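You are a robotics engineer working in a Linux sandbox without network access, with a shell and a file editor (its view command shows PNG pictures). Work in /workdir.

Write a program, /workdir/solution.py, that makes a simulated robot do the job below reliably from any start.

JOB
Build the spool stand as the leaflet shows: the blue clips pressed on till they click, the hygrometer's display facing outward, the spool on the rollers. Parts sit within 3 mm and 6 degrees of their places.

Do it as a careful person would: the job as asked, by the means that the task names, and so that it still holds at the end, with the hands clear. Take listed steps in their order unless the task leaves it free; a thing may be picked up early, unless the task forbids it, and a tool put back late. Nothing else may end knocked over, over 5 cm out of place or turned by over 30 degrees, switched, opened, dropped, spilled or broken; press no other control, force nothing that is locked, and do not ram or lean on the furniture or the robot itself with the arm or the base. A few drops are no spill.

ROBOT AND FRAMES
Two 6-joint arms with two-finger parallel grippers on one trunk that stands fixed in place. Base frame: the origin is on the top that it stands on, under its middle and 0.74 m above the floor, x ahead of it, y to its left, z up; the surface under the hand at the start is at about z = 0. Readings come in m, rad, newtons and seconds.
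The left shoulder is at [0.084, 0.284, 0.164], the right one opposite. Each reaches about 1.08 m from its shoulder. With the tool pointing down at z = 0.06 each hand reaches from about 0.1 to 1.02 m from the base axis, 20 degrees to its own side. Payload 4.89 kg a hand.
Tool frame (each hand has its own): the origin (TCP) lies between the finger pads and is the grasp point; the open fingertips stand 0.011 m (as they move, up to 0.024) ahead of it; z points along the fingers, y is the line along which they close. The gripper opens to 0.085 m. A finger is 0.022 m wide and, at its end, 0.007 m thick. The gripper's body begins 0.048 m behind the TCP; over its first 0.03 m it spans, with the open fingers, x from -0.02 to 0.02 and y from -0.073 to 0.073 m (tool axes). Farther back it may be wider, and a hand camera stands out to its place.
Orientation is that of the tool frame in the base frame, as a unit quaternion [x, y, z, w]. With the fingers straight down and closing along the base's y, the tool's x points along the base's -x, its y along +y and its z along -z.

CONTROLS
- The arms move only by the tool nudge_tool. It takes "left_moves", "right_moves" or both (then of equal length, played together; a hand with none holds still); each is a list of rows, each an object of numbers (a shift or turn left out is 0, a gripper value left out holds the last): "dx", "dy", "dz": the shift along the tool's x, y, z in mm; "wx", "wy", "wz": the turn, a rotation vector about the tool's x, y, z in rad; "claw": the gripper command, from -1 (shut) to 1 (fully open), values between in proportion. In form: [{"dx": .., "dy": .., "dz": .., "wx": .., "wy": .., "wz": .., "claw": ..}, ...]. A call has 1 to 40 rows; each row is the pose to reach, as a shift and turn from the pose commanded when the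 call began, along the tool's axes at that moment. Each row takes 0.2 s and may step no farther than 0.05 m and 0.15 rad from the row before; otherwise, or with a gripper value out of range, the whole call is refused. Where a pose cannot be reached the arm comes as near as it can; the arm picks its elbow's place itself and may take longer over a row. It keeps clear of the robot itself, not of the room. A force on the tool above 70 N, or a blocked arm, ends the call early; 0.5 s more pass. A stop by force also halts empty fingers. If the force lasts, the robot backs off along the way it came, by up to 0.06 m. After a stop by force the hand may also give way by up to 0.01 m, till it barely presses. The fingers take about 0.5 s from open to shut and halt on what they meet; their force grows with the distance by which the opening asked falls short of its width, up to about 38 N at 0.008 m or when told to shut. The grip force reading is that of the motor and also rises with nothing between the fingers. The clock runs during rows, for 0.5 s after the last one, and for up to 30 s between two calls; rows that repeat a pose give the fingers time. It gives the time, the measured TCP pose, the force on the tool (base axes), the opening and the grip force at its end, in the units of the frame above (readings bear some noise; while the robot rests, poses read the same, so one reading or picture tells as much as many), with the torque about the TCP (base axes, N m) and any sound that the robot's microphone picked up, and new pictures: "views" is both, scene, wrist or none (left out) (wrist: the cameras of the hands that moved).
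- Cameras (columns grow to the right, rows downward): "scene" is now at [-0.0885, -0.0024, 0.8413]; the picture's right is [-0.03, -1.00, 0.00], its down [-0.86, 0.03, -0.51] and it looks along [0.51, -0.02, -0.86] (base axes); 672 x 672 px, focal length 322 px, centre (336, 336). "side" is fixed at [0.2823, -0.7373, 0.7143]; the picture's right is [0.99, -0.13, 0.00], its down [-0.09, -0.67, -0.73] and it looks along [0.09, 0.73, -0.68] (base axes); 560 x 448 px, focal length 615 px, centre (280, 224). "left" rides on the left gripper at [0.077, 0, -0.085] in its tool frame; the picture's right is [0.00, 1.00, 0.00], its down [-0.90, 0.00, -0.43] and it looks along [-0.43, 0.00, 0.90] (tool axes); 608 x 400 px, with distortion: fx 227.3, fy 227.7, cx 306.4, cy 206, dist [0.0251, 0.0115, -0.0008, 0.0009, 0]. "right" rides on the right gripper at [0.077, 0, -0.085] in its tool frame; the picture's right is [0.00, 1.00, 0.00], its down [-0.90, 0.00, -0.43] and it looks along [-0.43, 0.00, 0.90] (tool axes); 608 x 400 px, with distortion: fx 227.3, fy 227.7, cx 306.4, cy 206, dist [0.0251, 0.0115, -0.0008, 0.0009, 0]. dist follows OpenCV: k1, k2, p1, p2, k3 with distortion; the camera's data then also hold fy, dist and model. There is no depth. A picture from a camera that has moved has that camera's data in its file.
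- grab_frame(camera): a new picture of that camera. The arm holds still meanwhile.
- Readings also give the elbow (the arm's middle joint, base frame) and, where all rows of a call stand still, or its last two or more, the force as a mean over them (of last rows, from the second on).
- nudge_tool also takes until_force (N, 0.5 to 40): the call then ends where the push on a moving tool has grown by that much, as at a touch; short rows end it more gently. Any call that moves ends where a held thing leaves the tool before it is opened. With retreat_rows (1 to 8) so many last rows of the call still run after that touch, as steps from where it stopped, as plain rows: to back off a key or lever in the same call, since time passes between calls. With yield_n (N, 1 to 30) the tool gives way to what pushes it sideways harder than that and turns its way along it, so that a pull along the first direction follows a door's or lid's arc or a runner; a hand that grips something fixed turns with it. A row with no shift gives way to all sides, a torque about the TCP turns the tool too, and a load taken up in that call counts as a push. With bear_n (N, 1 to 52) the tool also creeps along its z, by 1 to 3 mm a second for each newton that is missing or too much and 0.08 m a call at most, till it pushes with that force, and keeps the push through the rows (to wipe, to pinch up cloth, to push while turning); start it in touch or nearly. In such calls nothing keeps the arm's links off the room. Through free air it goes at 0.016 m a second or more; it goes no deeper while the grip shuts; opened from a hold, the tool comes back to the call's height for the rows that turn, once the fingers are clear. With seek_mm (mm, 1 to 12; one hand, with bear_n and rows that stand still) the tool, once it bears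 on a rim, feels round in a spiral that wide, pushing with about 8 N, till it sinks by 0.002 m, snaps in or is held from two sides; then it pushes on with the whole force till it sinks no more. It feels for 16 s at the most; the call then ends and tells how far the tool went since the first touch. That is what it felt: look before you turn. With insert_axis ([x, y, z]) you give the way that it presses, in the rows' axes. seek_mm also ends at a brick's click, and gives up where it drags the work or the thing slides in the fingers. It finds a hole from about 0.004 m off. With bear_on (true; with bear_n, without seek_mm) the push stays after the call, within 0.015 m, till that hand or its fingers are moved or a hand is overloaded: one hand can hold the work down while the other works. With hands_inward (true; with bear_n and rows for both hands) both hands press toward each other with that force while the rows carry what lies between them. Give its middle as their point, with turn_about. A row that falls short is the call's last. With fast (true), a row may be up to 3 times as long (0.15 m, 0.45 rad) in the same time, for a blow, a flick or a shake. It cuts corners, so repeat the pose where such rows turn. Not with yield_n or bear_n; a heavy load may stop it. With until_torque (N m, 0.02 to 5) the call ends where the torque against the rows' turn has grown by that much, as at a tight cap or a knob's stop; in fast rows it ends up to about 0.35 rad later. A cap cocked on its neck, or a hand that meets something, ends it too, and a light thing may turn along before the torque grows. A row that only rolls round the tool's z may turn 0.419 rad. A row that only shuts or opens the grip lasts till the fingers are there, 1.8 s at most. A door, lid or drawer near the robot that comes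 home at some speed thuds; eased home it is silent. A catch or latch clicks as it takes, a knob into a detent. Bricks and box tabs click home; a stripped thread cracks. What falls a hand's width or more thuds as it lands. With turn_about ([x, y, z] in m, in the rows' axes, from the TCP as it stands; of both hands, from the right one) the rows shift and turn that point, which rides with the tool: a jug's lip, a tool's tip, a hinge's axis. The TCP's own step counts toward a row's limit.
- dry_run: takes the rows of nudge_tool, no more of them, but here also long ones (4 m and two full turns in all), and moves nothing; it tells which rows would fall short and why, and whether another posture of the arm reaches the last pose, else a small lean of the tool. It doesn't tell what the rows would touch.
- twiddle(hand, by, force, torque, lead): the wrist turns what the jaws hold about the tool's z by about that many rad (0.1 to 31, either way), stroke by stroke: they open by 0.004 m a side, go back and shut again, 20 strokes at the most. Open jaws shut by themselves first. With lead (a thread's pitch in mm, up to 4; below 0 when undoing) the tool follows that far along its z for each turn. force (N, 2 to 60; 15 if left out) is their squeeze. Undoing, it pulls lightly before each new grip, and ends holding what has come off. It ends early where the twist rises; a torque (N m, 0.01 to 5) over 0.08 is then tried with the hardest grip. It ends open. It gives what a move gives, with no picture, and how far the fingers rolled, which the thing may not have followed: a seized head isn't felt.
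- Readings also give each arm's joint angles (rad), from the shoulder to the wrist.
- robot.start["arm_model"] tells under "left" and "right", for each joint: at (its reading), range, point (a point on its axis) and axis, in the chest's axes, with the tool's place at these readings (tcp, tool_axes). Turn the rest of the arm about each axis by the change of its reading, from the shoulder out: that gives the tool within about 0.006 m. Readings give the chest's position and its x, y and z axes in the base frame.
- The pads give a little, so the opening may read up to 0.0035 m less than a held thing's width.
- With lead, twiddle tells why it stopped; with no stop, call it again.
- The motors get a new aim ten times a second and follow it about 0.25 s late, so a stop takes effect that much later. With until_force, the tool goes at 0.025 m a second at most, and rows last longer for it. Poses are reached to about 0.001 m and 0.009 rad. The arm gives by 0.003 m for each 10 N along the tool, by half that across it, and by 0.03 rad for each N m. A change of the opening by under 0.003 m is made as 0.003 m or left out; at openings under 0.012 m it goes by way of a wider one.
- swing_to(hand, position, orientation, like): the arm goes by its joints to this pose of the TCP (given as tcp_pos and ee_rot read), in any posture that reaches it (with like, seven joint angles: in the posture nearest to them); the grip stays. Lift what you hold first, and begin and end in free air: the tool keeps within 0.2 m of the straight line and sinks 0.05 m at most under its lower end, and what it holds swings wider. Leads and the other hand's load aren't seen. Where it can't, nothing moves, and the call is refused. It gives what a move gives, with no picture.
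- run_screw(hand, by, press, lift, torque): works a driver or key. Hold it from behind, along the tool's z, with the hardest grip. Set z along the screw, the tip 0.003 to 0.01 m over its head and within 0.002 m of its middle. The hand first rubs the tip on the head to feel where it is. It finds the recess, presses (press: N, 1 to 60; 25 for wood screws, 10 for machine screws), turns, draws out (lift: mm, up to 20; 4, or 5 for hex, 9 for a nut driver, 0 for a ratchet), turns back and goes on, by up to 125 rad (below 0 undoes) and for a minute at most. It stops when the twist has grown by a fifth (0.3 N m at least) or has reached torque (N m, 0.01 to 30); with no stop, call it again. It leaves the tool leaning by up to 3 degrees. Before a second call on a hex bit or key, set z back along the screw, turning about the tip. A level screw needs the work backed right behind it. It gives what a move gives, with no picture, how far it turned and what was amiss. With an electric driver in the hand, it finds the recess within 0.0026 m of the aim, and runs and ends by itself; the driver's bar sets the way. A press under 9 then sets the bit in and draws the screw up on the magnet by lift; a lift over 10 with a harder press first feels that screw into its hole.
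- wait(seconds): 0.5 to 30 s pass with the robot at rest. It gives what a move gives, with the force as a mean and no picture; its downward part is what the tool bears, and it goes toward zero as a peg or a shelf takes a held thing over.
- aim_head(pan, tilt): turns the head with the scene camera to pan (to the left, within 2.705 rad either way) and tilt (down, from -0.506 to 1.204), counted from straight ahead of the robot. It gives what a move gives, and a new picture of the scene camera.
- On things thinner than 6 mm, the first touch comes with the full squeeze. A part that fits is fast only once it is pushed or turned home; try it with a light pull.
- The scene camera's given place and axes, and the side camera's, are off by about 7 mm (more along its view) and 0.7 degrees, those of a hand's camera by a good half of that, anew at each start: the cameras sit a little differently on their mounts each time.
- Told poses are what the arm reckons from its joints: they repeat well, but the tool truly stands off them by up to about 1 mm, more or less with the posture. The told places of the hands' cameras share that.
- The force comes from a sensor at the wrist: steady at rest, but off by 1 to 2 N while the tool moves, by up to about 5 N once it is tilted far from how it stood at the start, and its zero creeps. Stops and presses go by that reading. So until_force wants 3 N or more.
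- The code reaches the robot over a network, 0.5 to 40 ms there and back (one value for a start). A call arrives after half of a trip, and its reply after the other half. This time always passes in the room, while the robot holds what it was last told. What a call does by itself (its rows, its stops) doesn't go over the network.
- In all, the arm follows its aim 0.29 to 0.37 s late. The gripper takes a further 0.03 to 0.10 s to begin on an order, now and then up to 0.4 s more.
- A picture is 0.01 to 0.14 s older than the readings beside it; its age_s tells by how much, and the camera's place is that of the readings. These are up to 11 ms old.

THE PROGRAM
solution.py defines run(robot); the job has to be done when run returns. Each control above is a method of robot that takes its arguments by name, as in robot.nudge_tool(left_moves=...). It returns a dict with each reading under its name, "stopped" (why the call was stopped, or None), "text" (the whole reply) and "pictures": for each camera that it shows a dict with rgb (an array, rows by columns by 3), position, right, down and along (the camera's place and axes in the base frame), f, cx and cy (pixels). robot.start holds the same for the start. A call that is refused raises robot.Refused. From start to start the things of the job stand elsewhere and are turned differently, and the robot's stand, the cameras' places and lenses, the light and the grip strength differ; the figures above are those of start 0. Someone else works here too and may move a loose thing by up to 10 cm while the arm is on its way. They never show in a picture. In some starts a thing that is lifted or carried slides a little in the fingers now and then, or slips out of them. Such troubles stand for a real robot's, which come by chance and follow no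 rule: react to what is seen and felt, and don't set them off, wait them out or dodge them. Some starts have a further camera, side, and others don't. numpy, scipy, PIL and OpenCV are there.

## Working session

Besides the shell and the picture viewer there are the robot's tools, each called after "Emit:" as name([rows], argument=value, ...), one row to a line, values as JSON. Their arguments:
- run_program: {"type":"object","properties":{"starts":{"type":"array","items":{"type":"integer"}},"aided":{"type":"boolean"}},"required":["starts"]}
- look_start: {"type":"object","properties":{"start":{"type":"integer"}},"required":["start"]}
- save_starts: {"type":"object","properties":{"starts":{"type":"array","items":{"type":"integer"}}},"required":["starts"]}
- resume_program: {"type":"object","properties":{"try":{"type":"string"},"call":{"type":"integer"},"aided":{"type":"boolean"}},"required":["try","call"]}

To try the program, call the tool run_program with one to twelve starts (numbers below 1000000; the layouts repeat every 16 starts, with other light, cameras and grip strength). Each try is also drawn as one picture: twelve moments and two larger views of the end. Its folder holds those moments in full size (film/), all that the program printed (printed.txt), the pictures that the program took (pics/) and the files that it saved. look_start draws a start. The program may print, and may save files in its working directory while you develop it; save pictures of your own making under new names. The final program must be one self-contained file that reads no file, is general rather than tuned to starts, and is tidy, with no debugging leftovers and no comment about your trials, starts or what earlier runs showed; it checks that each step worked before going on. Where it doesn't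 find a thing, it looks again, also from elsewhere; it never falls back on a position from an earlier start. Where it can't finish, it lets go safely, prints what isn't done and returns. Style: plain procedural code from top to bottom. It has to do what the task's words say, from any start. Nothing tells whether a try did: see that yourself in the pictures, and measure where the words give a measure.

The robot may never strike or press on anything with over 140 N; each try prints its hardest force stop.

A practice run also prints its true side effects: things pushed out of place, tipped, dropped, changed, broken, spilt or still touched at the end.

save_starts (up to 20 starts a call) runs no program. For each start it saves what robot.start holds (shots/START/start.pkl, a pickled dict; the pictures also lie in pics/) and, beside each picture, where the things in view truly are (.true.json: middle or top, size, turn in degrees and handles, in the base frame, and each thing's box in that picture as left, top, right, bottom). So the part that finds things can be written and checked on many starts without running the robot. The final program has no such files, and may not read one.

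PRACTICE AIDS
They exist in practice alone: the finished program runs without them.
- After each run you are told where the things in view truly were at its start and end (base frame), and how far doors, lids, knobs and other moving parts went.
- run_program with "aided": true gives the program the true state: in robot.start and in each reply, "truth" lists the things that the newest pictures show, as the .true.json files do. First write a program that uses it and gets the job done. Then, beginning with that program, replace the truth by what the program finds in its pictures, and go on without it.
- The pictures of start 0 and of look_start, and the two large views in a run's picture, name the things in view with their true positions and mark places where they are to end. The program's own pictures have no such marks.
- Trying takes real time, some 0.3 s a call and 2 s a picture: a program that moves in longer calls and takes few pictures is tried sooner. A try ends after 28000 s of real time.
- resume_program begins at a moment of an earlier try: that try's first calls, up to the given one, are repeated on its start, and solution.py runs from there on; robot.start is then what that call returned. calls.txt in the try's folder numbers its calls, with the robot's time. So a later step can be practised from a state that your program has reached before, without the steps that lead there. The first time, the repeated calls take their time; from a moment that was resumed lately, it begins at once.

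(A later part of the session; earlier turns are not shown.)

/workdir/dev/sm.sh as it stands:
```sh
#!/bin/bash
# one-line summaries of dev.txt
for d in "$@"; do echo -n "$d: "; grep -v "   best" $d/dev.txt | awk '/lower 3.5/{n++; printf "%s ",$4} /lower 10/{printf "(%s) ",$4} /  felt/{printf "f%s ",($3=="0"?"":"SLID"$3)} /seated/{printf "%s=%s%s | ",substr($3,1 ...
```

Emit:
run_program(starts=[69,70,71,72,73,74,75,76,78,79,80,93])

```text
start 69: the program ran to its end; ended at 1221 s after 631 calls; force stops 0; side effects: none; picture: runs/046_start69/film.png
truly, at the start (base frame, m): stand base middle [0.401, -0.092, 0.008], turned -142.0 degrees; orange side frame middle [0.417, 0.205, 0.033], turned -90.0 degrees; white roller middle [0.347, 0.244, 0.026], turned -90.0 degrees; orange side frame middle [0.463, 0.205, 0.033], turned -90.0 degrees; white roller middle [0.347, 0.164, 0.026], turned -90.0 degrees; green desiccant pod middle [0.21, -0.132, 0.022], turned 119.0 degrees; black hygrometer middle [0.301, -0.401, 0.019], turned -80.0 degrees; yellow filament eye middle [0.179, -0.321, 0.04], turned -111.0 degrees; small sample spool middle [0.393, -0.325, 0.084], turned -69.0 degrees; blue axle clip middle [0.497, 0.185, 0.006], turned -27.0 degrees; blue axle clip middle [0.166, 0.13, 0.006], turned 54.0 degrees; blue axle clip middle [0.254, 0.35, 0.006], turned -90.0 degrees; blue axle clip middle [0.073, 0.245, 0.006], turned -150.0 degrees; leaflet middle [0.663, -0.084, 0.133], turned -90.0 degrees; parts board middle [0.365, 0.205, 0.009], turned -90.0 degrees; spool rest middle [0.392, -0.323, 0.01], turned -69.0 degrees
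truly, at the end (base frame, m): stand base middle [0.401, -0.092, 0.008], turned -142.0 degrees; orange side frame middle [0.422, -0.119, 0.033], turned -142.0 degrees; white roller middle [0.433, -0.067, 0.048], turned -142.0 degrees; orange side frame middle [0.38, -0.065, 0.033], turned -142.0 degrees; white roller middle [0.369, -0.116, 0.048], turned -142.0 degrees; green desiccant pod middle [0.477, -0.033, 0.028], turned 38.0 degrees; black hygrometer middle [0.31, -0.124, 0.025], turned -142.0 degrees; yellow filament eye middle [0.34, -0.169, 0.04], turned -142.0 degrees; small sample spool middle [0.401, -0.092, 0.116], turned 38.0 degrees; blue axle clip middle [0.39, -0.143, 0.063], turned 37.0 degrees; blue axle clip middle [0.454, -0.094, 0.063], turned 38.0 degrees; blue axle clip middle [0.412, -0.04, 0.063], turned 37.0 degrees; blue axle clip middle [0.349, -0.089, 0.063], turned 37.0 degrees
Trying again: the pod left the fingers
The spool stand is built.

start 70: the program ran to its end; ended at 1236 s after 592 calls; force stops 0; side effects: none; picture: runs/046_start70/film.png
truly, at the start (base frame, m): stand base middle [0.389, -0.082, 0.008], turned -179.0 degrees; orange side frame middle [0.407, 0.12, 0.033], turned -90.0 degrees; white roller middle [0.337, 0.159, 0.026], turned -90.0 degrees; orange side frame middle [0.453, 0.12, 0.033], turned -90.0 degrees; white roller middle [0.337, 0.079, 0.026], turned -90.0 degrees; green desiccant pod middle [0.167, -0.306, 0.022], turned 91.0 degrees; black hygrometer middle [0.389, -0.205, 0.019], turned -172.0 degrees; yellow filament eye middle [0.277, -0.498, 0.04], turned -91.0 degrees; small sample spool middle [0.337, -0.354, 0.084], turned -80.0 degrees; blue axle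 clip middle [0.5, 0.031, 0.006], turned -129.0 degrees; blue axle clip middle [0.13, 0.187, 0.006], turned 43.0 degrees; blue axle clip middle [0.13, 0.283, 0.006], turned -25.0 degrees; blue axle clip middle [0.629, 0.118, 0.006], turned -171.0 degrees; leaflet middle [0.644, -0.131, 0.133], turned -85.0 degrees; parts board middle [0.355, 0.12, 0.009], turned -90.0 degrees; spool rest middle [0.337, -0.352, 0.01], turned -80.0 degrees
truly, at the end (base frame, m): stand base middle [0.389, -0.082, 0.008], turned -179.0 degrees; orange side frame middle [0.39, -0.116, 0.033], turned -179.0 degrees; white roller middle [0.43, -0.081, 0.048], turned -179.0 degrees; orange side frame middle [0.389, -0.048, 0.033], turned -179.0 degrees; white roller middle [0.349, -0.083, 0.048], turned 1.0 degrees; green desiccant pod middle [0.485, -0.08, 0.028], turned 1.0 degrees; black hygrometer middle [0.298, -0.054, 0.025], turned -179.0 degrees; yellow filament eye middle [0.294, -0.109, 0.04], turned 1.0 degrees; small sample spool middle [0.39, -0.083, 0.116], turned 1.0 degrees; blue axle clip middle [0.35, -0.117, 0.063], turned -179.0 degrees; blue axle clip middle [0.349, -0.049, 0.063], turned 1.0 degrees; blue axle clip middle [0.429, -0.047, 0.063], turned 1.0 degrees; blue axle clip middle [0.43, -0.115, 0.063], turned -179.0 degrees; guide rest middle [0.277, -0.498, 0.007], turned -91.0 degrees
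Trying again: the roller left the fingers
Trying again: the fingertips did not come down on the roller
Trying again: the fingertips did not come down on the roller
Trying again: the fingertips did not come down on the roller
The spool stand is built.

start 71: the program ran to its end; ended at 1128 s after 587 calls; force stops 0; side effects: none; picture: runs/046_start71/film.png
truly, at the start (base frame, m): stand base middle [0.337, -0.044, 0.008], turned -166.0 degrees; orange side frame middle [0.416, 0.226, 0.033], turned -95.0 degrees; white roller middle [0.35, 0.272, 0.026], turned -95.0 degrees; orange side frame middle [0.462, 0.222, 0.033], turned -95.0 degrees; white roller middle [0.342, 0.192, 0.026], turned -95.0 degrees; green desiccant pod middle [0.162, -0.248, 0.022], turned 128.0 degrees; black hygrometer middle [0.476, -0.3, 0.019], turned -124.0 degrees; yellow filament eye middle [0.239, -0.436, 0.04], turned -105.0 degrees; small sample spool middle [0.367, -0.287, 0.084], turned -116.0 degrees; blue axle clip middle [0.324, 0.085, 0.006], turned 141.0 degrees; blue axle clip middle [0.164, 0.013, 0.006], turned 38.0 degrees; blue axle clip middle [0.181, -0.125, 0.006], turned 81.0 degrees; blue axle clip middle [0.475, -0.188, 0.006], turned -89.0 degrees; leaflet middle [0.646, -0.089, 0.133], turned -94.0 degrees; parts board middle [0.364, 0.231, 0.009], turned -95.0 degrees; spool rest middle [0.368, -0.285, 0.01], turned -116.0 degrees
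truly, at the end (base frame, m): stand base middle [0.337, -0.044, 0.008], turned -166.0 degrees; orange side frame middle [0.345, -0.077, 0.033], turned -166.0 degrees; white roller middle [0.376, -0.034, 0.048], turned -166.0 degrees; orange side frame middle [0.328, -0.011, 0.033], turned -166.0 degrees; white roller middle [0.297, -0.053, 0.048], turned -166.0 degrees; green desiccant pod middle [0.43, -0.02, 0.028], turned -166.0 degrees; black hygrometer middle [0.241, -0.036, 0.025], turned -166.0 degrees; yellow filament eye middle [0.249, -0.09, 0.04], turned 14.0 degrees; small sample spool middle [0.337, -0.043, 0.116], turned -166.0 degrees; blue axle clip middle [0.384, -0.067, 0.063], turned 15.0 degrees; blue axle clip middle [0.29, -0.021, 0.063], turned 14.0 degrees; blue axle clip middle [0.306, -0.086, 0.063], turned 13.0 degrees; blue axle clip middle [0.367, -0.001, 0.063], turned 14.0 degrees
The spool stand is built.

start 72: the program ran to its end; ended at 990 s after 532 calls; force stops 0; side effects: none; picture: runs/046_start72/film.png
truly, at the start (base frame, m): stand base middle [0.361, -0.083, 0.008], turned -147.0 degrees; orange side frame middle [0.388, 0.213, 0.033], turned -91.0 degrees; white roller middle [0.318, 0.253, 0.026], turned -91.0 degrees; orange side frame middle [0.434, 0.212, 0.033], turned -91.0 degrees; white roller middle [0.317, 0.173, 0.026], turned -91.0 degrees; green desiccant pod middle [0.262, -0.309, 0.022], turned -153.0 degrees; black hygrometer middle [0.424, -0.437, 0.019], turned 9.0 degrees; yellow filament eye middle [0.234, -0.46, 0.04], turned -69.0 degrees; small sample spool middle [0.446, -0.315, 0.084], turned -79.0 degrees; blue axle clip middle [0.513, 0.146, 0.006], turned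 16.0 degrees; blue axle clip middle [0.139, 0.142, 0.006], turned 117.0 degrees; blue axle clip middle [0.282, 0.368, 0.006], turned -111.0 degrees; blue axle clip middle [0.148, -0.03, 0.006], turned -38.0 degrees; spool rest middle [0.445, -0.313, 0.01], turned -79.0 degrees; leaflet middle [0.639, -0.099, 0.133], turned -91.0 degrees; parts board middle [0.336, 0.214, 0.009], turned -91.0 degrees
truly, at the end (base frame, m): stand base middle [0.361, -0.083, 0.008], turned -147.0 degrees; orange side frame middle [0.379, -0.111, 0.033], turned -147.0 degrees; white roller middle [0.394, -0.06, 0.048], turned -147.0 degrees; orange side frame middle [0.343, -0.054, 0.033], turned -147.0 degrees; white roller middle [0.327, -0.105, 0.048], turned -147.0 degrees; green desiccant pod middle [0.441, -0.031, 0.028], turned -147.0 degrees; black hygrometer middle [0.268, -0.107, 0.025], turned -147.0 degrees; yellow filament eye middle [0.293, -0.155, 0.04], turned 33.0 degrees; small sample spool middle [0.361, -0.082, 0.116], turned 32.0 degrees; blue axle clip middle [0.413, -0.09, 0.063], turned 33.0 degrees; blue axle clip middle [0.309, -0.075, 0.063], turned 33.0 degrees; blue axle clip middle [0.376, -0.032, 0.063], turned -147.0 degrees; new hot end middle [0.338, 0.97, 0.029], turned -90.0 degrees; guide rest middle [0.234, -0.46, 0.007], turned -69.0 degrees
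The spool stand is built.

start 73: the program ran to its end; ended at 1104 s after 635 calls; force stops 0; side effects: none; picture: runs/046_start73/film.png
truly, at the start (base frame, m): stand base middle [0.38, -0.045, 0.008], turned 146.0 degrees; orange side frame middle [0.417, 0.205, 0.033], turned -90.0 degrees; white roller middle [0.347, 0.244, 0.026], turned -90.0 degrees; orange side frame middle [0.463, 0.205, 0.033], turned -90.0 degrees; white roller middle [0.347, 0.164, 0.026], turned -90.0 degrees; green desiccant pod middle [0.178, -0.18, 0.022], turned -53.0 degrees; black hygrometer middle [0.348, -0.294, 0.019], turned -32.0 degrees; yellow filament eye middle [0.23, -0.381, 0.04], turned -54.0 degrees; small sample spool middle [0.451, -0.315, 0.084], turned -106.0 degrees; blue axle clip middle [0.594, 0.094, 0.006], turned 128.0 degrees; blue axle clip middle [0.13, 0.198, 0.006], turned 74.0 degrees; blue axle clip middle [0.098, 0.026, 0.006], turned 65.0 degrees; blue axle clip middle [0.179, -0.03, 0.006], turned 58.0 degrees; leaflet middle [0.642, -0.18, 0.133], turned -87.0 degrees; spool rest middle [0.452, -0.314, 0.01], turned -106.0 degrees; parts board middle [0.365, 0.205, 0.009], turned -90.0 degrees
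truly, at the end (base frame, m): stand base middle [0.333, -0.1, 0.008], turned 149.0 degrees; orange side frame middle [0.315, -0.129, 0.033], turned 149.0 degrees; white roller middle [0.367, -0.121, 0.048], turned 149.0 degrees; orange side frame middle [0.35, -0.071, 0.033], turned 149.0 degrees; white roller middle [0.298, -0.079, 0.048], turned -31.0 degrees; green desiccant pod middle [0.415, -0.149, 0.028], turned -31.0 degrees; black hygrometer middle [0.271, -0.027, 0.025], turned 149.0 degrees; yellow filament eye middle [0.238, -0.071, 0.04], turned -30.0 degrees; small sample spool middle [0.333, -0.099, 0.116], turned -31.0 degrees; blue axle clip middle [0.385, -0.091, 0.063], turned -31.0 degrees; blue axle clip middle [0.316, -0.05, 0.063], turned -31.0 degrees; blue axle clip middle [0.35, -0.149, 0.063], turned -31.0 degrees; blue axle clip middle [0.281, -0.108, 0.063], turned -31.0 degrees
The spool stand is built.

start 74: the program ran to its end; ended at 1311 s after 678 calls; force stops 0; side effects: none; picture: runs/046_start74/film.png
truly, at the start (base frame, m): stand base middle [0.27, -0.11, 0.008], turned -168.0 degrees; orange side frame middle [0.389, 0.245, 0.033], turned -94.0 degrees; white roller middle [0.321, 0.289, 0.026], turned -94.0 degrees; orange side frame middle [0.435, 0.242, 0.033], turned -94.0 degrees; white roller middle [0.316, 0.209, 0.026], turned -94.0 degrees; green desiccant pod middle [0.204, -0.243, 0.022], turned 44.0 degrees; black hygrometer middle [0.2, -0.365, 0.019], turned 161.0 degrees; yellow filament eye middle [0.319, -0.325, 0.04], turned -61.0 degrees; small sample spool middle [0.429, -0.281, 0.084], turned -111.0 degrees; blue axle clip middle [0.283, 0.083, 0.006], turned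 156.0 degrees; blue axle clip middle [0.349, 0.078, 0.006], turned 96.0 degrees; blue axle clip middle [0.196, 0.027, 0.006], turned 66.0 degrees; blue axle clip middle [0.471, 0.102, 0.006], turned 125.0 degrees; leaflet middle [0.643, 0.002, 0.133], turned -89.0 degrees; spool rest middle [0.429, -0.279, 0.01], turned -111.0 degrees; guide rest middle [0.319, -0.325, 0.007], turned -61.0 degrees
truly, at the end (base frame, m): stand base middle [0.269, -0.11, 0.008], turned -168.0 degrees; orange side frame middle [0.277, -0.144, 0.033], turned -168.0 degrees; white roller middle [0.309, -0.102, 0.048], turned -168.0 degrees; orange side frame middle [0.263, -0.077, 0.033], turned -168.0 degrees; white roller middle [0.23, -0.119, 0.048], turned -168.0 degrees; green desiccant pod middle [0.363, -0.09, 0.028], turned 12.0 degrees; black hygrometer middle [0.174, -0.1, 0.025], turned -168.0 degrees; yellow filament eye middle [0.181, -0.154, 0.04], turned 12.0 degrees; small sample spool middle [0.27, -0.111, 0.116], turned 12.0 degrees; blue axle clip middle [0.223, -0.085, 0.063], turned 12.0 degrees; blue axle clip middle [0.316, -0.135, 0.063], turned 12.0 degrees; blue axle clip middle [0.238, -0.152, 0.063], turned 12.0 degrees; blue axle clip middle [0.302, -0.069, 0.063], turned -168.0 degrees
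Trying again: the roller left the fingers
Trying again: the pod left the fingers
The spool stand is built.

start 75: the program ran to its end; ended at 1026 s after 556 calls; force stops 0; side effects: none; picture: runs/046_start75/film.png
truly, at the start (base frame, m): stand base middle [0.249, -0.104, 0.008], turned -19.0 degrees; orange side frame middle [0.425, 0.232, 0.033], turned -90.0 degrees; white roller middle [0.355, 0.271, 0.026], turned -90.0 degrees; orange side frame middle [0.471, 0.232, 0.033], turned -90.0 degrees; white roller middle [0.355, 0.191, 0.026], turned -90.0 degrees; green desiccant pod middle [0.194, 0.071, 0.022], turned 20.0 degrees; black hygrometer middle [0.312, -0.246, 0.019], turned 41.0 degrees; yellow filament eye middle [0.214, -0.385, 0.04], turned -59.0 degrees; small sample spool middle [0.467, -0.333, 0.084], turned -81.0 degrees; blue axle clip middle [0.072, 0.061, 0.006], turned 104.0 degrees; blue axle clip middle [0.447, 0.055, 0.006], turned -13.0 degrees; blue axle clip middle [0.237, 0.159, 0.006], turned -89.0 degrees; blue axle clip middle [0.62, 0.173, 0.006], turned -103.0 degrees; leaflet middle [0.643, -0.077, 0.133], turned -90.0 degrees; spool rest middle [0.467, -0.331, 0.01], turned -81.0 degrees; parts board middle [0.373, 0.232, 0.009], turned -90.0 degrees
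truly, at the end (base frame, m): stand base middle [0.249, -0.104, 0.008], turned -19.0 degrees; orange side frame middle [0.26, -0.072, 0.033], turned 161.0 degrees; white roller middle [0.211, -0.091, 0.048], turned 161.0 degrees; orange side frame middle [0.238, -0.136, 0.033], turned 161.0 degrees; white roller middle [0.287, -0.117, 0.048], turned 161.0 degrees; green desiccant pod middle [0.158, -0.073, 0.028], turned -19.0 degrees; black hygrometer middle [0.325, -0.162, 0.025], turned -18.0 degrees; yellow filament eye middle [0.347, -0.112, 0.04], turned -20.0 degrees; small sample spool middle [0.249, -0.104, 0.116], turned -19.0 degrees; blue axle clip middle [0.222, -0.059, 0.063], turned -19.0 degrees; blue axle clip middle [0.298, -0.084, 0.063], turned -19.0 degrees; blue axle clip middle [0.276, -0.149, 0.063], turned -19.0 degrees; blue axle clip middle [0.2, -0.123, 0.063], turned 161.0 degrees
The spool stand is built.

start 76: the program ran to its end; ended at 936 s after 503 calls; force stops 0; side effects: none; picture: runs/046_start76/film.png
truly, at the start (base frame, m): stand base middle [0.426, -0.017, 0.008], turned -81.0 degrees; orange side frame middle [0.438, 0.238, 0.033], turned -88.0 degrees; white roller middle [0.367, 0.275, 0.026], turned -88.0 degrees; orange side frame middle [0.484, 0.239, 0.033], turned -88.0 degrees; white roller middle [0.369, 0.195, 0.026], turned -88.0 degrees; green desiccant pod middle [0.417, -0.403, 0.022], turned 134.0 degrees; black hygrometer middle [0.236, -0.131, 0.019], turned -78.0 degrees; yellow filament eye middle [0.232, -0.313, 0.04], turned -129.0 degrees; small sample spool middle [0.453, -0.244, 0.084], turned -111.0 degrees; blue axle clip middle [0.306, 0.391, 0.006], turned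 -104.0 degrees; blue axle clip middle [0.318, 0.043, 0.006], turned -85.0 degrees; blue axle clip middle [0.196, 0.107, 0.006], turned 14.0 degrees; blue axle clip middle [0.237, -0.051, 0.006], turned -160.0 degrees; leaflet middle [0.641, 0.084, 0.133], turned -84.0 degrees; spool rest middle [0.454, -0.242, 0.01], turned -111.0 degrees; parts board middle [0.386, 0.236, 0.009], turned -88.0 degrees
truly, at the end (base frame, m): stand base middle [0.427, -0.017, 0.008], turned -81.0 degrees; orange side frame middle [0.46, -0.012, 0.033], turned -81.0 degrees; white roller middle [0.42, 0.023, 0.048], turned -81.0 degrees; orange side frame middle [0.393, -0.023, 0.033], turned -81.0 degrees; white roller middle [0.433, -0.057, 0.048], turned -81.0 degrees; green desiccant pod middle [0.411, 0.078, 0.028], turned -81.0 degrees; black hygrometer middle [0.411, -0.112, 0.025], turned -81.0 degrees; yellow filament eye middle [0.466, -0.108, 0.04], turned -81.0 degrees; small sample spool middle [0.427, -0.017, 0.117], turned -81.0 degrees; blue axle clip middle [0.387, 0.017, 0.063], turned 99.0 degrees; blue axle clip middle [0.467, -0.051, 0.063], turned 99.0 degrees; blue axle clip middle [0.399, -0.062, 0.063], turned 99.0 degrees; blue axle clip middle [0.454, 0.027, 0.063], turned 99.0 degrees; new hot end middle [0.338, 1.02, 0.029], turned -90.0 degrees; spare part rest middle [0.34, 1.02, 0.011], turned -90.0 degrees
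The spool stand is built.

start 78: the program ran to its end; ended at 1203 s after 614 calls; force stops 0; side effects: none; picture: runs/046_start78/film.png
truly, at the start (base frame, m): stand base middle [0.373, -0.072, 0.008], turned -106.0 degrees; orange side frame middle [0.358, 0.222, 0.033], turned -94.0 degrees; white roller middle [0.29, 0.266, 0.026], turned -94.0 degrees; orange side frame middle [0.404, 0.219, 0.033], turned -94.0 degrees; white roller middle [0.285, 0.186, 0.026], turned -94.0 degrees; green desiccant pod middle [0.238, -0.159, 0.022], turned 101.0 degrees; black hygrometer middle [0.34, -0.49, 0.019], turned 158.0 degrees; small sample spool middle [0.454, -0.32, 0.084], turned -69.0 degrees; blue axle clip middle [0.152, -0.069, 0.006], turned 30.0 degrees; blue axle clip middle [0.327, 0.384, 0.006], turned -129.0 degrees; blue axle clip middle [0.211, 0.038, 0.006], turned 11.0 degrees; blue axle clip middle [0.16, -0.136, 0.006], turned -21.0 degrees; leaflet middle [0.64, -0.013, 0.133], turned -97.0 degrees; spool rest middle [0.453, -0.318, 0.01], turned -69.0 degrees; parts board middle [0.306, 0.225, 0.009], turned -94.0 degrees
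truly, at the end (base frame, m): stand base middle [0.373, -0.072, 0.008], turned -106.0 degrees; orange side frame middle [0.34, -0.063, 0.033], turned -106.0 degrees; white roller middle [0.385, -0.033, 0.048], turned -106.0 degrees; orange side frame middle [0.406, -0.081, 0.033], turned -106.0 degrees; white roller middle [0.361, -0.111, 0.048], turned -106.0 degrees; green desiccant pod middle [0.399, 0.02, 0.028], turned 74.0 degrees; black hygrometer middle [0.319, -0.151, 0.025], turned -106.0 degrees; yellow filament eye middle [0.369, -0.171, 0.04], turned -106.0 degrees; small sample spool middle [0.373, -0.072, 0.116], turned -106.0 degrees; blue axle clip middle [0.417, -0.043, 0.063], turned 74.0 degrees; blue axle clip middle [0.329, -0.101, 0.063], turned 74.0 degrees; blue axle clip middle [0.395, -0.12, 0.063], turned 74.0 degrees; blue axle clip middle [0.351, -0.024, 0.063], turned 74.0 degrees
Trying again: the clip has slid in the fingers
The spool stand is built.

start 79: the program ran to its end; ended at 1104 s after 567 calls; force stops 0; side effects: none; picture: runs/046_start79/film.png
truly, at the start (base frame, m): stand base middle [0.401, -0.032, 0.008], turned -126.0 degrees; orange side frame middle [0.426, 0.313, 0.033], turned -82.0 degrees; white roller middle [0.351, 0.341, 0.026], turned -82.0 degrees; orange side frame middle [0.472, 0.32, 0.033], turned -82.0 degrees; white roller middle [0.363, 0.262, 0.026], turned -82.0 degrees; green desiccant pod middle [0.189, -0.123, 0.022], turned -120.0 degrees; black hygrometer middle [0.222, -0.066, 0.019], turned -14.0 degrees; yellow filament eye middle [0.235, -0.362, 0.04], turned -94.0 degrees; small sample spool middle [0.404, -0.278, 0.084], turned -91.0 degrees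; blue axle clip middle [0.395, 0.125, 0.006], turned -60.0 degrees; blue axle clip middle [0.195, 0.434, 0.006], turned -102.0 degrees; blue axle clip middle [0.225, 0.126, 0.006], turned 71.0 degrees; blue axle clip middle [0.258, 0.044, 0.006], turned -18.0 degrees; leaflet middle [0.641, 0.01, 0.133], turned -87.0 degrees; spool rest middle [0.404, -0.276, 0.01], turned -91.0 degrees; parts board middle [0.375, 0.305, 0.009], turned -82.0 degrees
truly, at the end (base frame, m): stand base middle [0.401, -0.032, 0.008], turned -126.0 degrees; orange side frame middle [0.429, -0.052, 0.033], turned -126.0 degrees; white roller middle [0.426, 0.001, 0.048], turned -126.0 degrees; orange side frame middle [0.373, -0.011, 0.033], turned -126.0 degrees; white roller middle [0.378, -0.065, 0.048], turned -126.0 degrees; green desiccant pod middle [0.457, 0.046, 0.028], turned -126.0 degrees; black hygrometer middle [0.323, -0.087, 0.025], turned -126.0 degrees; yellow filament eye middle [0.364, -0.123, 0.04], turned 55.0 degrees; small sample spool middle [0.401, -0.031, 0.116], turned -126.0 degrees; blue axle clip middle [0.452, -0.019, 0.063], turned -126.0 degrees; blue axle clip middle [0.397, 0.021, 0.063], turned 54.0 degrees; blue axle clip middle [0.35, -0.044, 0.063], turned 54.0 degrees; blue axle clip middle [0.405, -0.084, 0.063], turned 54.0 degrees
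The spool stand is built.

start 80: the program ran to its end; ended at 926 s after 506 calls; force stops 0; side effects: none; picture: runs/046_start80/film.png
truly, at the start (base frame, m): stand base middle [0.436, -0.057, 0.008], turned 91.0 degrees; orange side frame middle [0.417, 0.205, 0.033], turned -90.0 degrees; white roller middle [0.347, 0.244, 0.026], turned -90.0 degrees; orange side frame middle [0.463, 0.205, 0.033], turned -90.0 degrees; white roller middle [0.347, 0.164, 0.026], turned -90.0 degrees; green desiccant pod middle [0.288, -0.234, 0.022], turned -89.0 degrees; black hygrometer middle [0.484, -0.22, 0.019], turned -113.0 degrees; yellow filament eye middle [0.194, -0.305, 0.04], turned -119.0 degrees; small sample spool middle [0.432, -0.335, 0.084], turned -93.0 degrees; blue axle clip middle [0.298, 0.396, 0.006], turned 85.0 degrees; blue axle clip middle [0.398, 0.372, 0.006], turned -22.0 degrees; blue axle clip middle [0.261, -0.024, 0.006], turned 116.0 degrees; blue axle clip middle [0.526, 0.273, 0.006], turned -144.0 degrees; leaflet middle [0.645, 0.013, 0.133], turned -88.0 degrees; parts board middle [0.365, 0.205, 0.009], turned -90.0 degrees; spool rest middle [0.432, -0.333, 0.01], turned -93.0 degrees
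truly, at the end (base frame, m): stand base middle [0.436, -0.057, 0.008], turned 91.0 degrees; orange side frame middle [0.402, -0.057, 0.033], turned -89.0 degrees; white roller middle [0.438, -0.097, 0.048], turned -89.0 degrees; orange side frame middle [0.47, -0.056, 0.033], turned -89.0 degrees; white roller middle [0.436, -0.016, 0.048], turned -89.0 degrees; green desiccant pod middle [0.438, -0.152, 0.028], turned -89.0 degrees; black hygrometer middle [0.464, 0.035, 0.025], turned 91.0 degrees; yellow filament eye middle [0.41, 0.039, 0.04], turned -89.0 degrees; small sample spool middle [0.437, -0.056, 0.116], turned -89.0 degrees; blue axle clip middle [0.471, -0.096, 0.063], turned 91.0 degrees; blue axle clip middle [0.469, -0.016, 0.063], turned 91.0 degrees; blue axle clip middle [0.402, -0.017, 0.063], turned 91.0 degrees; blue axle clip middle [0.403, -0.097, 0.063], turned 91.0 degrees; new hot end middle [0.338, 0.97, 0.029], turned -90.0 degrees; spare part rest middle [0.34, 0.97, 0.011], turned -90.0 degrees
The spool stand is built.

start 93: the program ran to its end; ended at 1320 s after 665 calls; force stops 0; side effects: none; picture: runs/046_start93/film.png
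truly, at the start (base frame, m): stand base middle [0.336, -0.035, 0.008], turned -9.0 degrees; orange side frame middle [0.417, 0.205, 0.033], turned -90.0 degrees; white roller middle [0.347, 0.244, 0.026], turned -90.0 degrees; orange side frame middle [0.463, 0.205, 0.033], turned -90.0 degrees; white roller middle [0.347, 0.164, 0.026], turned -90.0 degrees; green desiccant pod middle [0.27, -0.21, 0.022], turned 50.0 degrees; black hygrometer middle [0.131, -0.174, 0.019], turned 66.0 degrees; yellow filament eye middle [0.29, -0.432, 0.04], turned -64.0 degrees; small sample spool middle [0.457, -0.287, 0.084], turned -107.0 degrees; blue axle clip middle [0.326, 0.386, 0.006], turned -161.0 degrees; blue axle clip middle [0.16, 0.04, 0.006], turned -174.0 degrees; blue axle clip middle [0.259, 0.381, 0.006], turned 158.0 degrees; blue axle clip middle [0.338, -0.215, 0.006], turned -97.0 degrees; leaflet middle [0.642, -0.165, 0.133], turned -85.0 degrees; spool rest middle [0.458, -0.285, 0.01], turned -107.0 degrees; parts board middle [0.365, 0.205, 0.009], turned -90.0 degrees
truly, at the end (base frame, m): stand base middle [0.337, -0.035, 0.008], turned -9.0 degrees; orange side frame middle [0.342, -0.001, 0.033], turned 171.0 degrees; white roller middle [0.297, -0.028, 0.048], turned 171.0 degrees; orange side frame middle [0.331, -0.069, 0.033], turned 171.0 degrees; white roller middle [0.377, -0.041, 0.048], turned 171.0 degrees; green desiccant pod middle [0.242, -0.02, 0.028], turned -9.0 degrees; black hygrometer middle [0.422, -0.079, 0.025], turned -9.0 degrees; yellow filament eye middle [0.435, -0.027, 0.04], turned -9.0 degrees; small sample spool middle [0.337, -0.035, 0.116], turned -9.0 degrees; blue axle clip middle [0.292, -0.062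, 0.063], turned -9.0 degrees; blue axle clip middle [0.382, -0.008, 0.063], turned 171.0 degrees; blue axle clip middle [0.371, -0.075, 0.063], turned -9.0 degrees; blue axle clip middle [0.303, 0.005, 0.063], turned 171.0 degrees
Trying again: the roller is not where it was
Trying again: the clip left the fingers
The spool stand is built.
```

```bash
cd /workdir && cat mk.sh && ls && diff -rq src src_046 && bash dev/sm.sh runs/046_start72 | tail -40; cat runs/046_start70/dev.txt | head -120
```

```text
#!/bin/bash
# usage: mk.sh [extra dev files]  -> solution.py
cd /workdir; cat src/p*.py "$@" > solution.py; python3 -m py_compile solution.py
__pycache__
dev
mk.sh
pics
runs
shots
solution.py
src
src_020
src_023
src_026
src_028
src_030
src_034
src_038
src_045
src_046
start0
tt.py
runs/046_start72: -0.3 fram=0.88 | 0.0 fram=0.91 | 0.1 roll=0.88 | 0.0 roll=0.86 | 1.5 clip=0.85 | p0.5 | D 0.3 2.2 clip=0.85 | p0.6 | 2.0 clip=0.79 | p0.6 | D 0.6 2.5 (2.4) clip=0.87 | p-0.2 | -1.1 pod=0.77 | 2.4 hygr=0.78 | 10.9 11.7 fSLID1.7 0.3 eye=0.91 | 4.7 (4.5) spoo=0.9 | 
39    best leaflet 5 [ 641.  -129.8   -0.     5.     0.    -0. ] 0.92
39    best spool 5 [ 335.9 -353.2   80.3  -80.1   -0.     0. ] 0.85
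39    best base 5 [ 388.   -83.1   -0.  -178.4    0.     0. ] 0.91
60 calib right True [-0.91  2.15 -4.47] [ 0.36 -0.1   0.18] [-0.03 -0.02  0.  ] [ 389.3  -82.1   -0.  -178.7    0.     0. ]
86 calib left True [-0.38  0.5   4.18] [-0.32  0.1   0.12] [ 0.6  -1.39 -0.  ] [ 389.2  -81.9   -0.  -178.7    0.     0. ]
86    best leaflet 10 [ 645.3 -131.1    0.     4.9    0.    -0. ] 0.68
86    best spool 10 [ 336.9 -354.4   83.1  -80.    -0.    -0. ] 0.81
86    best frame 5 [451.8 120.2   5.5 -90.   -0.    0. ] 0.76
86    best frame 5 [405.9 120.2   5.6 -90.1  -0.    0. ] 0.82
86    best roller 5 [335.7  79.4  26.  -90.1   0.    0. ] 0.83
86    best roller 5 [335.8 159.4  25.8  90.    0.   -0. ] 0.84
86    best clip 5 [ 501.4   30.1    5.7 -129.4   -0.    90. ] 0.75
86    best clip 5 [127.3 189.5   5.8  43.6  -0.   90. ] 0.83
86    best clip 3 [129.8 286.4   5.8 -25.   -0.   90. ] 0.85
86    best pod 3 [ 166.6 -306.6   -0.    90.4   -0.     0. ] 0.9
86    best hygrometer 5 [ 388.3 -205.2   -0.  -171.8    0.     0. ] 0.82
86    best eye 3 [ 276.9 -498.5    5.9    0.1    0.    -0. ] 0.77
96    best clip 3 [628.6 114.7   5.8   8.6   0.  -90. ] 0.8
102    best frame 2 [406.1 120.1   5.8 -90.    0.   -0. ] 0.95
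102 inspect frame [406.1 120.1   5.8 -90.    0.   -0. ] 
102 plan frame ('left', 0, 1, 8, 0)
105   refit frame [406.2 120.1   5.7 -90.1   0.   -0. ] 0.91 
107   refit frame [406.5 119.4   5.8 -90.    0.   -0. ] 0.94 
109   picked gap 7.9
112   in hand [-0.9  0.3 -0.3] [ 0.1  0.  -0. ] 0.95 
112   refit base [ 389.1  -82.5   -0.  -178.8    0.     0. ] 0.93 
115   lower 3.5 0.2 [ 0.3 -0.4]
123   seated frame True 0.91 
129    best frame 2 [452.1 119.7   5.7  89.9  -0.   -0. ] 0.89
129 inspect frame [452.1 119.7   5.7  89.9  -0.   -0. ] 
129 plan frame ('left', 0, 1, 8, 0)
134   refit frame [451.9 119.8   5.7  89.9  -0.   -0. ] 0.87 
136   refit frame [451.6 119.9   5.8  89.8  -0.   -0. ] 0.93 
138   picked gap 7.9
141   in hand [0.4 0.7 0.2] [ 0.  -0.1  0.1] 0.92 
141   refit base [ 389.3  -82.    -0.  -178.8    0.     0. ] 0.82 
144   lower 3.5 -0.2 [ 0.1 -0.1]
152   seated frame True 0.91 
158    best roller 2 [336.2  78.7  25.7 -90.1   0.    0. ] 0.87
158 inspect roller [336.2  78.7  25.7 -90.1   0.    0. ] 
158 plan roller ('left', 0, 5, 20.5, 0)
162   refit roller [336.2  78.9  25.7 -90.2   0.   -0. ] 0.74 
164   refit roller [336.3  79.3  25.5 -90.    0.   -0. ] 0.87 
166   REPLY None stopped in row 7 (left hand): the held thing left the tool; the commanded pose is now the measured one
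166 TROUBLE the roller left the fingers 0.87
180    best roller 4 [321.9 133.8  26.   89.5   0.    0. ] 0.84
186    best roller 2 [321.8 133.1  25.4  89.4   0.    0. ] 0.79
186 inspect roller [321.8 133.1  25.4  89.4   0.    0. ] 
192    best roller 2 [321.8 133.6  25.2  89.5   0.   -0. ] 0.78
192 inspect roller [321.8 133.6  25.2  89.5   0.   -0. ] 
192 plan roller None
192 detour None
196   lower 3.5 -2.1 [-0.  -0.4]
198 TROUBLE x dragged True [321.9 101.3  25.2  89.5   0.   -0. ]
204    best roller 2 [322.  129.2  25.9  89.7   0.    0. ] 0.8
204 inspect roller [322.  129.2  25.9  89.7   0.    0. ] 
204 plan roller None
204 detour None
208   lower 3.5 None [-0.1 -0.6]
208 TROUBLE the fingertips did not come down on the roller 0.81
215    best roller 2 [322.  129.2  25.9  89.9  -0.    0. ] 0.81
215 inspect roller [322.  129.2  25.9  89.9  -0.    0. ] 
215 plan roller None
215 detour None
219   lower 3.5 None [-0.1 -0.1]
219 TROUBLE the fingertips did not come down on the roller 0.8
226    best roller 2 [322.1 129.1  25.6  89.7  -0.    0. ] 0.82
226 inspect roller [322.1 129.1  25.6  89.7  -0.    0. ] 
226 plan roller None
226 detour None
230   lower 3.5 None [-0.4 -0.1]
230 TROUBLE the fingertips did not come down on the roller 0.79
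237    best roller 2 [322.1 129.1  25.7 -90.4   0.   -0. ] 0.8
237 inspect roller [322.1 129.1  25.7 -90.4   0.   -0. ] 
237 plan roller None
237 detour None
241   lower 3.5 -2.6 [-0.2 -0.5]
243 TROUBLE x dragged True [322.   96.9  25.7 -90.4   0.   -0. ]
249    best roller 2 [322.5 117.   25.7 -90.4  -0.   -0. ] 0.82
249 inspect roller [322.5 117.   25.7 -90.4  -0.   -0. ] 
249 plan roller ('left', 0, 6, 20.5, 0)
252   refit roller [322.4 116.8  25.7 -90.4  -0.   -0. ] 0.73 
254   refit roller [322.2 116.4  25.6 -90.6  -0.   -0. ] 0.85 
256   picked gap 19.9
259   in hand [0.4 0.1 0.3] [-0.  0.  0.] 0.92 
259   refit base [ 389.6  -82.4   -0.  -178.9    0.     0. ] 0.85 
262   lower 3.5 -0.5 [-0.1 -0.5]
270   seated roller True 0.86 
276    best roller 2 [335.8 160.2  25.5  89.5  -0.    0. ] 0.86
276 inspect roller [335.8 160.2  25.5  89.5  -0.    0. ] 
276 plan roller ('left', 0, 5, 20.5, 0)
280   refit roller [335.8 160.1  25.5  89.4   0.    0. ] 0.79 
282   refit roller [336.1 160.   25.4  89.5   0.    0. ] 0.87 
284   picked gap 19.9
287   in hand [-0.1 -0.1  0.1] [ 0.  0. -0.] 0.93 
287   refit base [ 389.2  -82.2   -0.  -178.7    0.     0. ] 0.86 
290   lower 3.5 -0.6 [0.5 0.4]
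298   seated roller True 0.84 
304    best clip 2 [ 502.2   29.9    5.8 -129.3   -0.    90. ] 0.89
304 inspect clip [ 502.2   29.9    5.8 -129.3   -0.    90. ] 
304 plan clip ('left', 0, 74, 22, 38)
308   refit clip [ 502.2   29.8    5.8 -129.1   -0.    90. ] 0.81 
310   refit clip [ 502.2   29.8    6.1 -128.6   -0.    90. ] 0.63 
312   picked gap 22.1
316   in hand [-0.2 -0.  -0.1] [ 0.  -0.1 -0. ] 0.58 
316   refit base [ 389.7  -82.2   -0.  -178.8    0.     0. ] 0.84 
318   lower 3.5 2.8 [-0.1 -0.1]
319   lower 10 2.7 [-0.  -0.6]
327   seated clip True 0.86 
331   lower 4 0.8 [-0.1  0.1]
334   REPLY snap None
335   pressed
343    best clip 2 [628.4 114.6   5.7   7.2   0.  -90. ] 0.83
343 inspect clip [628.4 114.6   5.7   7.2   0.  -90. ] 
343 plan clip ('left', 0, 65, 22, 45)
347   refit clip [628.4 114.6   5.7   7.9   0.  -90. ] 0.83 
349   refit clip [628.4 114.7   6.    8.6   0.  -90. ] 0.92 
351   picked gap 22.1
354   in hand [-0.2 -0.  -0.1] [-0.   0.1  0. ] 0.9 
354   refit base [ 389.6  -82.5   -0.  -178.8    0.     0. ] 0.83 
```

```bash
cd /workdir && ls runs/046_start72 runs/046_start72/film; cat runs/046_start72/printed.txt | tail; grep -n "clip" runs/046_start72/dev.txt | grep -E "seated|TROUBLE"; grep -c snap runs/046_start72/dev.txt; cat dev/wrap.py | head -80
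```

```text
runs/046_start72:
calls.txt
dev.txt
film
film.png
log.pkl
pics
printed.txt
solution.py

runs/046_start72/film:
00_0s.png
01_37s.png
02_62s.png
03_104s.png
04_172s.png
05_243s.png
06_307s.png
07_433s.png
08_599s.png
09_789s.png
10_880s.png
11_990s.png
The spool stand is built.
69:222   seated clip True 0.85 
90:277   seated clip True 0.85 
103:313   seated clip True 0.79 
125:378   seated clip True 0.87 
4


# ======== dev wrapper
import pickle, time, sys, warnings
warnings.simplefilter('ignore')
np.set_printoptions(precision=2, suppress=True, linewidth=200)
class Spy:
    def __init__(s, robot):
        s.r = robot; s.start = robot.start; s.Refused = robot.Refused; s.log = [('start', {}, s.slim(robot.start))]
    def slim(s, r):
        r = dict(r); r['pictures'] = {k: {a: (cv2.imencode('.png', b)[1] if a == 'rgb' else b) for a, b in p.items()} for k, p in r.get('pictures', {}).items()}; return r
    def __getattr__(s, name):
        def call(**kw):
            r = getattr(s.r, name)(**kw); s.log.append((name, kw, s.slim(r)))
            if r.get('heard') or (r.get('stopped') and 'until_force' not in kw) or (r.get('stopped') and 'left' in r['stopped'][20:]): say('  REPLY', r.get('heard'), r.get('stopped'))
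            return r
        return call
_run = run
def run(robot):
    spy = Spy(robot)
    try: _run(spy)
    finally: pickle.dump(spy.log, open('log.pkl', 'wb'))
LOG = []
def fmt(T): return str(np.r_[T[:3, 3], Rotation.from_matrix(T[:3, :3]).as_euler('ZYX', degrees=True)].round(1))
def say(*a):
    with open('dev.txt', 'a') as f: print(len(STATE['robot'].log) - 1, *a, file=f)
def spy_on(name, after):
    f = globals()[name]
    def g(*a, **k):
        r = f(*a, **k); after(r, *a, **k); return r
    globals()[name] = g
def near_truth(th):
    N = {'clip':'clip','frame':'frame','roller':'roller','pod':'pod','hygrometer':'hygrom','eye':'filament eye','spool':'sample spool','base':'base','leaflet':'leaflet'}
    for name, kw, r in STATE['robot'].log[::-1]:
        if name == 'grab_frame':
            c = [t for t in r.get('truth', []) if N[th['kind']] in t['name']]
            if not c or th['pose'] is None: return ''
            m = middle_of(th['kind'], th['pose']); t = min(c, key=lambda t: np.linalg.norm(1000 * np.array(t['centre']) - m))
            return f"err {(m - 1000 * np.array(t['centre'])).round(1)} y{t['yaw']} t{t['tilt']}"
LAST = {}
spy_on('agreement', lambda r, *a: LAST.update(a=round(r, 2)))
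spy_on('best_pose', lambda r, th, v, g: r[1] > 0.3 and say('   best', th['kind'], len(v), fmt(r[0]), round(r[1], 2)))
spy_on('calibrate', lambda r, h, b: say('calib', h, bool(r), STATE['mount', h][:3, 3], np.degrees(rotvec(STATE['mount', h])), STATE['offset', h], fmt(b['pose'])))
spy_on('inspect', lambda r, th: say('inspect', th['kind'], fmt(th['pose']), near_truth(th)))
spy_on('refit', lambda r, th, *a: say('  refit', th['kind'], fmt(th['pose']), LAST['a'], near_truth(th)))
spy_on('lower', lambda r, h, T, f: say('  lower', f, None if r is None else round(r, 1), (STATE['tool', h][:2, 3] - T[:2, 3]).round(1)))
spy_on('seated', lambda r, p, home, v: say('  seated', p['kind'], r, LAST['a'], near_truth({**p, 'pose': home})))
spy_on('plan_move', lambda r, p, s, t: (len(t) < 3 and s is p['pose'] and sys._getframe(2).f_code.co_name == 'fetch') and say('plan', p['kind'], r and (r['hand'], r['park'], round(r['cost']), r['grasp']['width'], round(lean(s @ r['grasp']['tool'])))))
spy_on('pick', lambda r, p, plan, v: say('  picked gap', round(STATE['gap', plan['hand']], 1)))
spy_on('press', lambda r, *a: say('  pressed'))
_rl = refit_load
def refit_load(h, v):
    a = STATE['load', h]['held']; _rl(h, v); b = STATE['load', h]['held']; k = STATE['load', h]['part']
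    say('  in hand', (middle_of(k['kind'], b) - middle_of(k['kind'], a)).round(1), np.degrees(rotvec(b @ inv(a))).round(1), round(agreement(k, k['pose'], [v], 3), 2), near_truth(k))
_T = Trouble
class Trouble(Exception):
    def __init__(s, m):
        super().__init__(m); say('TROUBLE', m, LAST.get('a'))
_look = look
def look(h):
    import copy
    v = _look(h); STATE['robot'].log[-1][2]['dev'] = copy.deepcopy(dict(things=THINGS, state={k: x for k, x in STATE.items() if k[0] in ('mount', 'offset', 'load', 'calibrated', 'wood', 'tool', 'gap', 'joints')}, caller=sys._getframe(1).f_code.co_name))
    return v
spy_on('plan_detour', lambda r, p, t: say('detour', r[0] and (r[0]['hand'], r[0]['park'], round(r[0]['cost']), r[0]['grasp']['width'], fmt(r[1]))))
spy_on('is_gone', lambda r, th, v: (r or th['seat'] is not None) and say('  gone?', th['kind'], r, LAST.get('a')))
spy_on('feel_slide', lambda r, h, *a: say('  felt', round(r, 1)))
spy_on('drag', lambda r, p: say('TROUBLE x dragged', r, fmt(p['pose'])))
```

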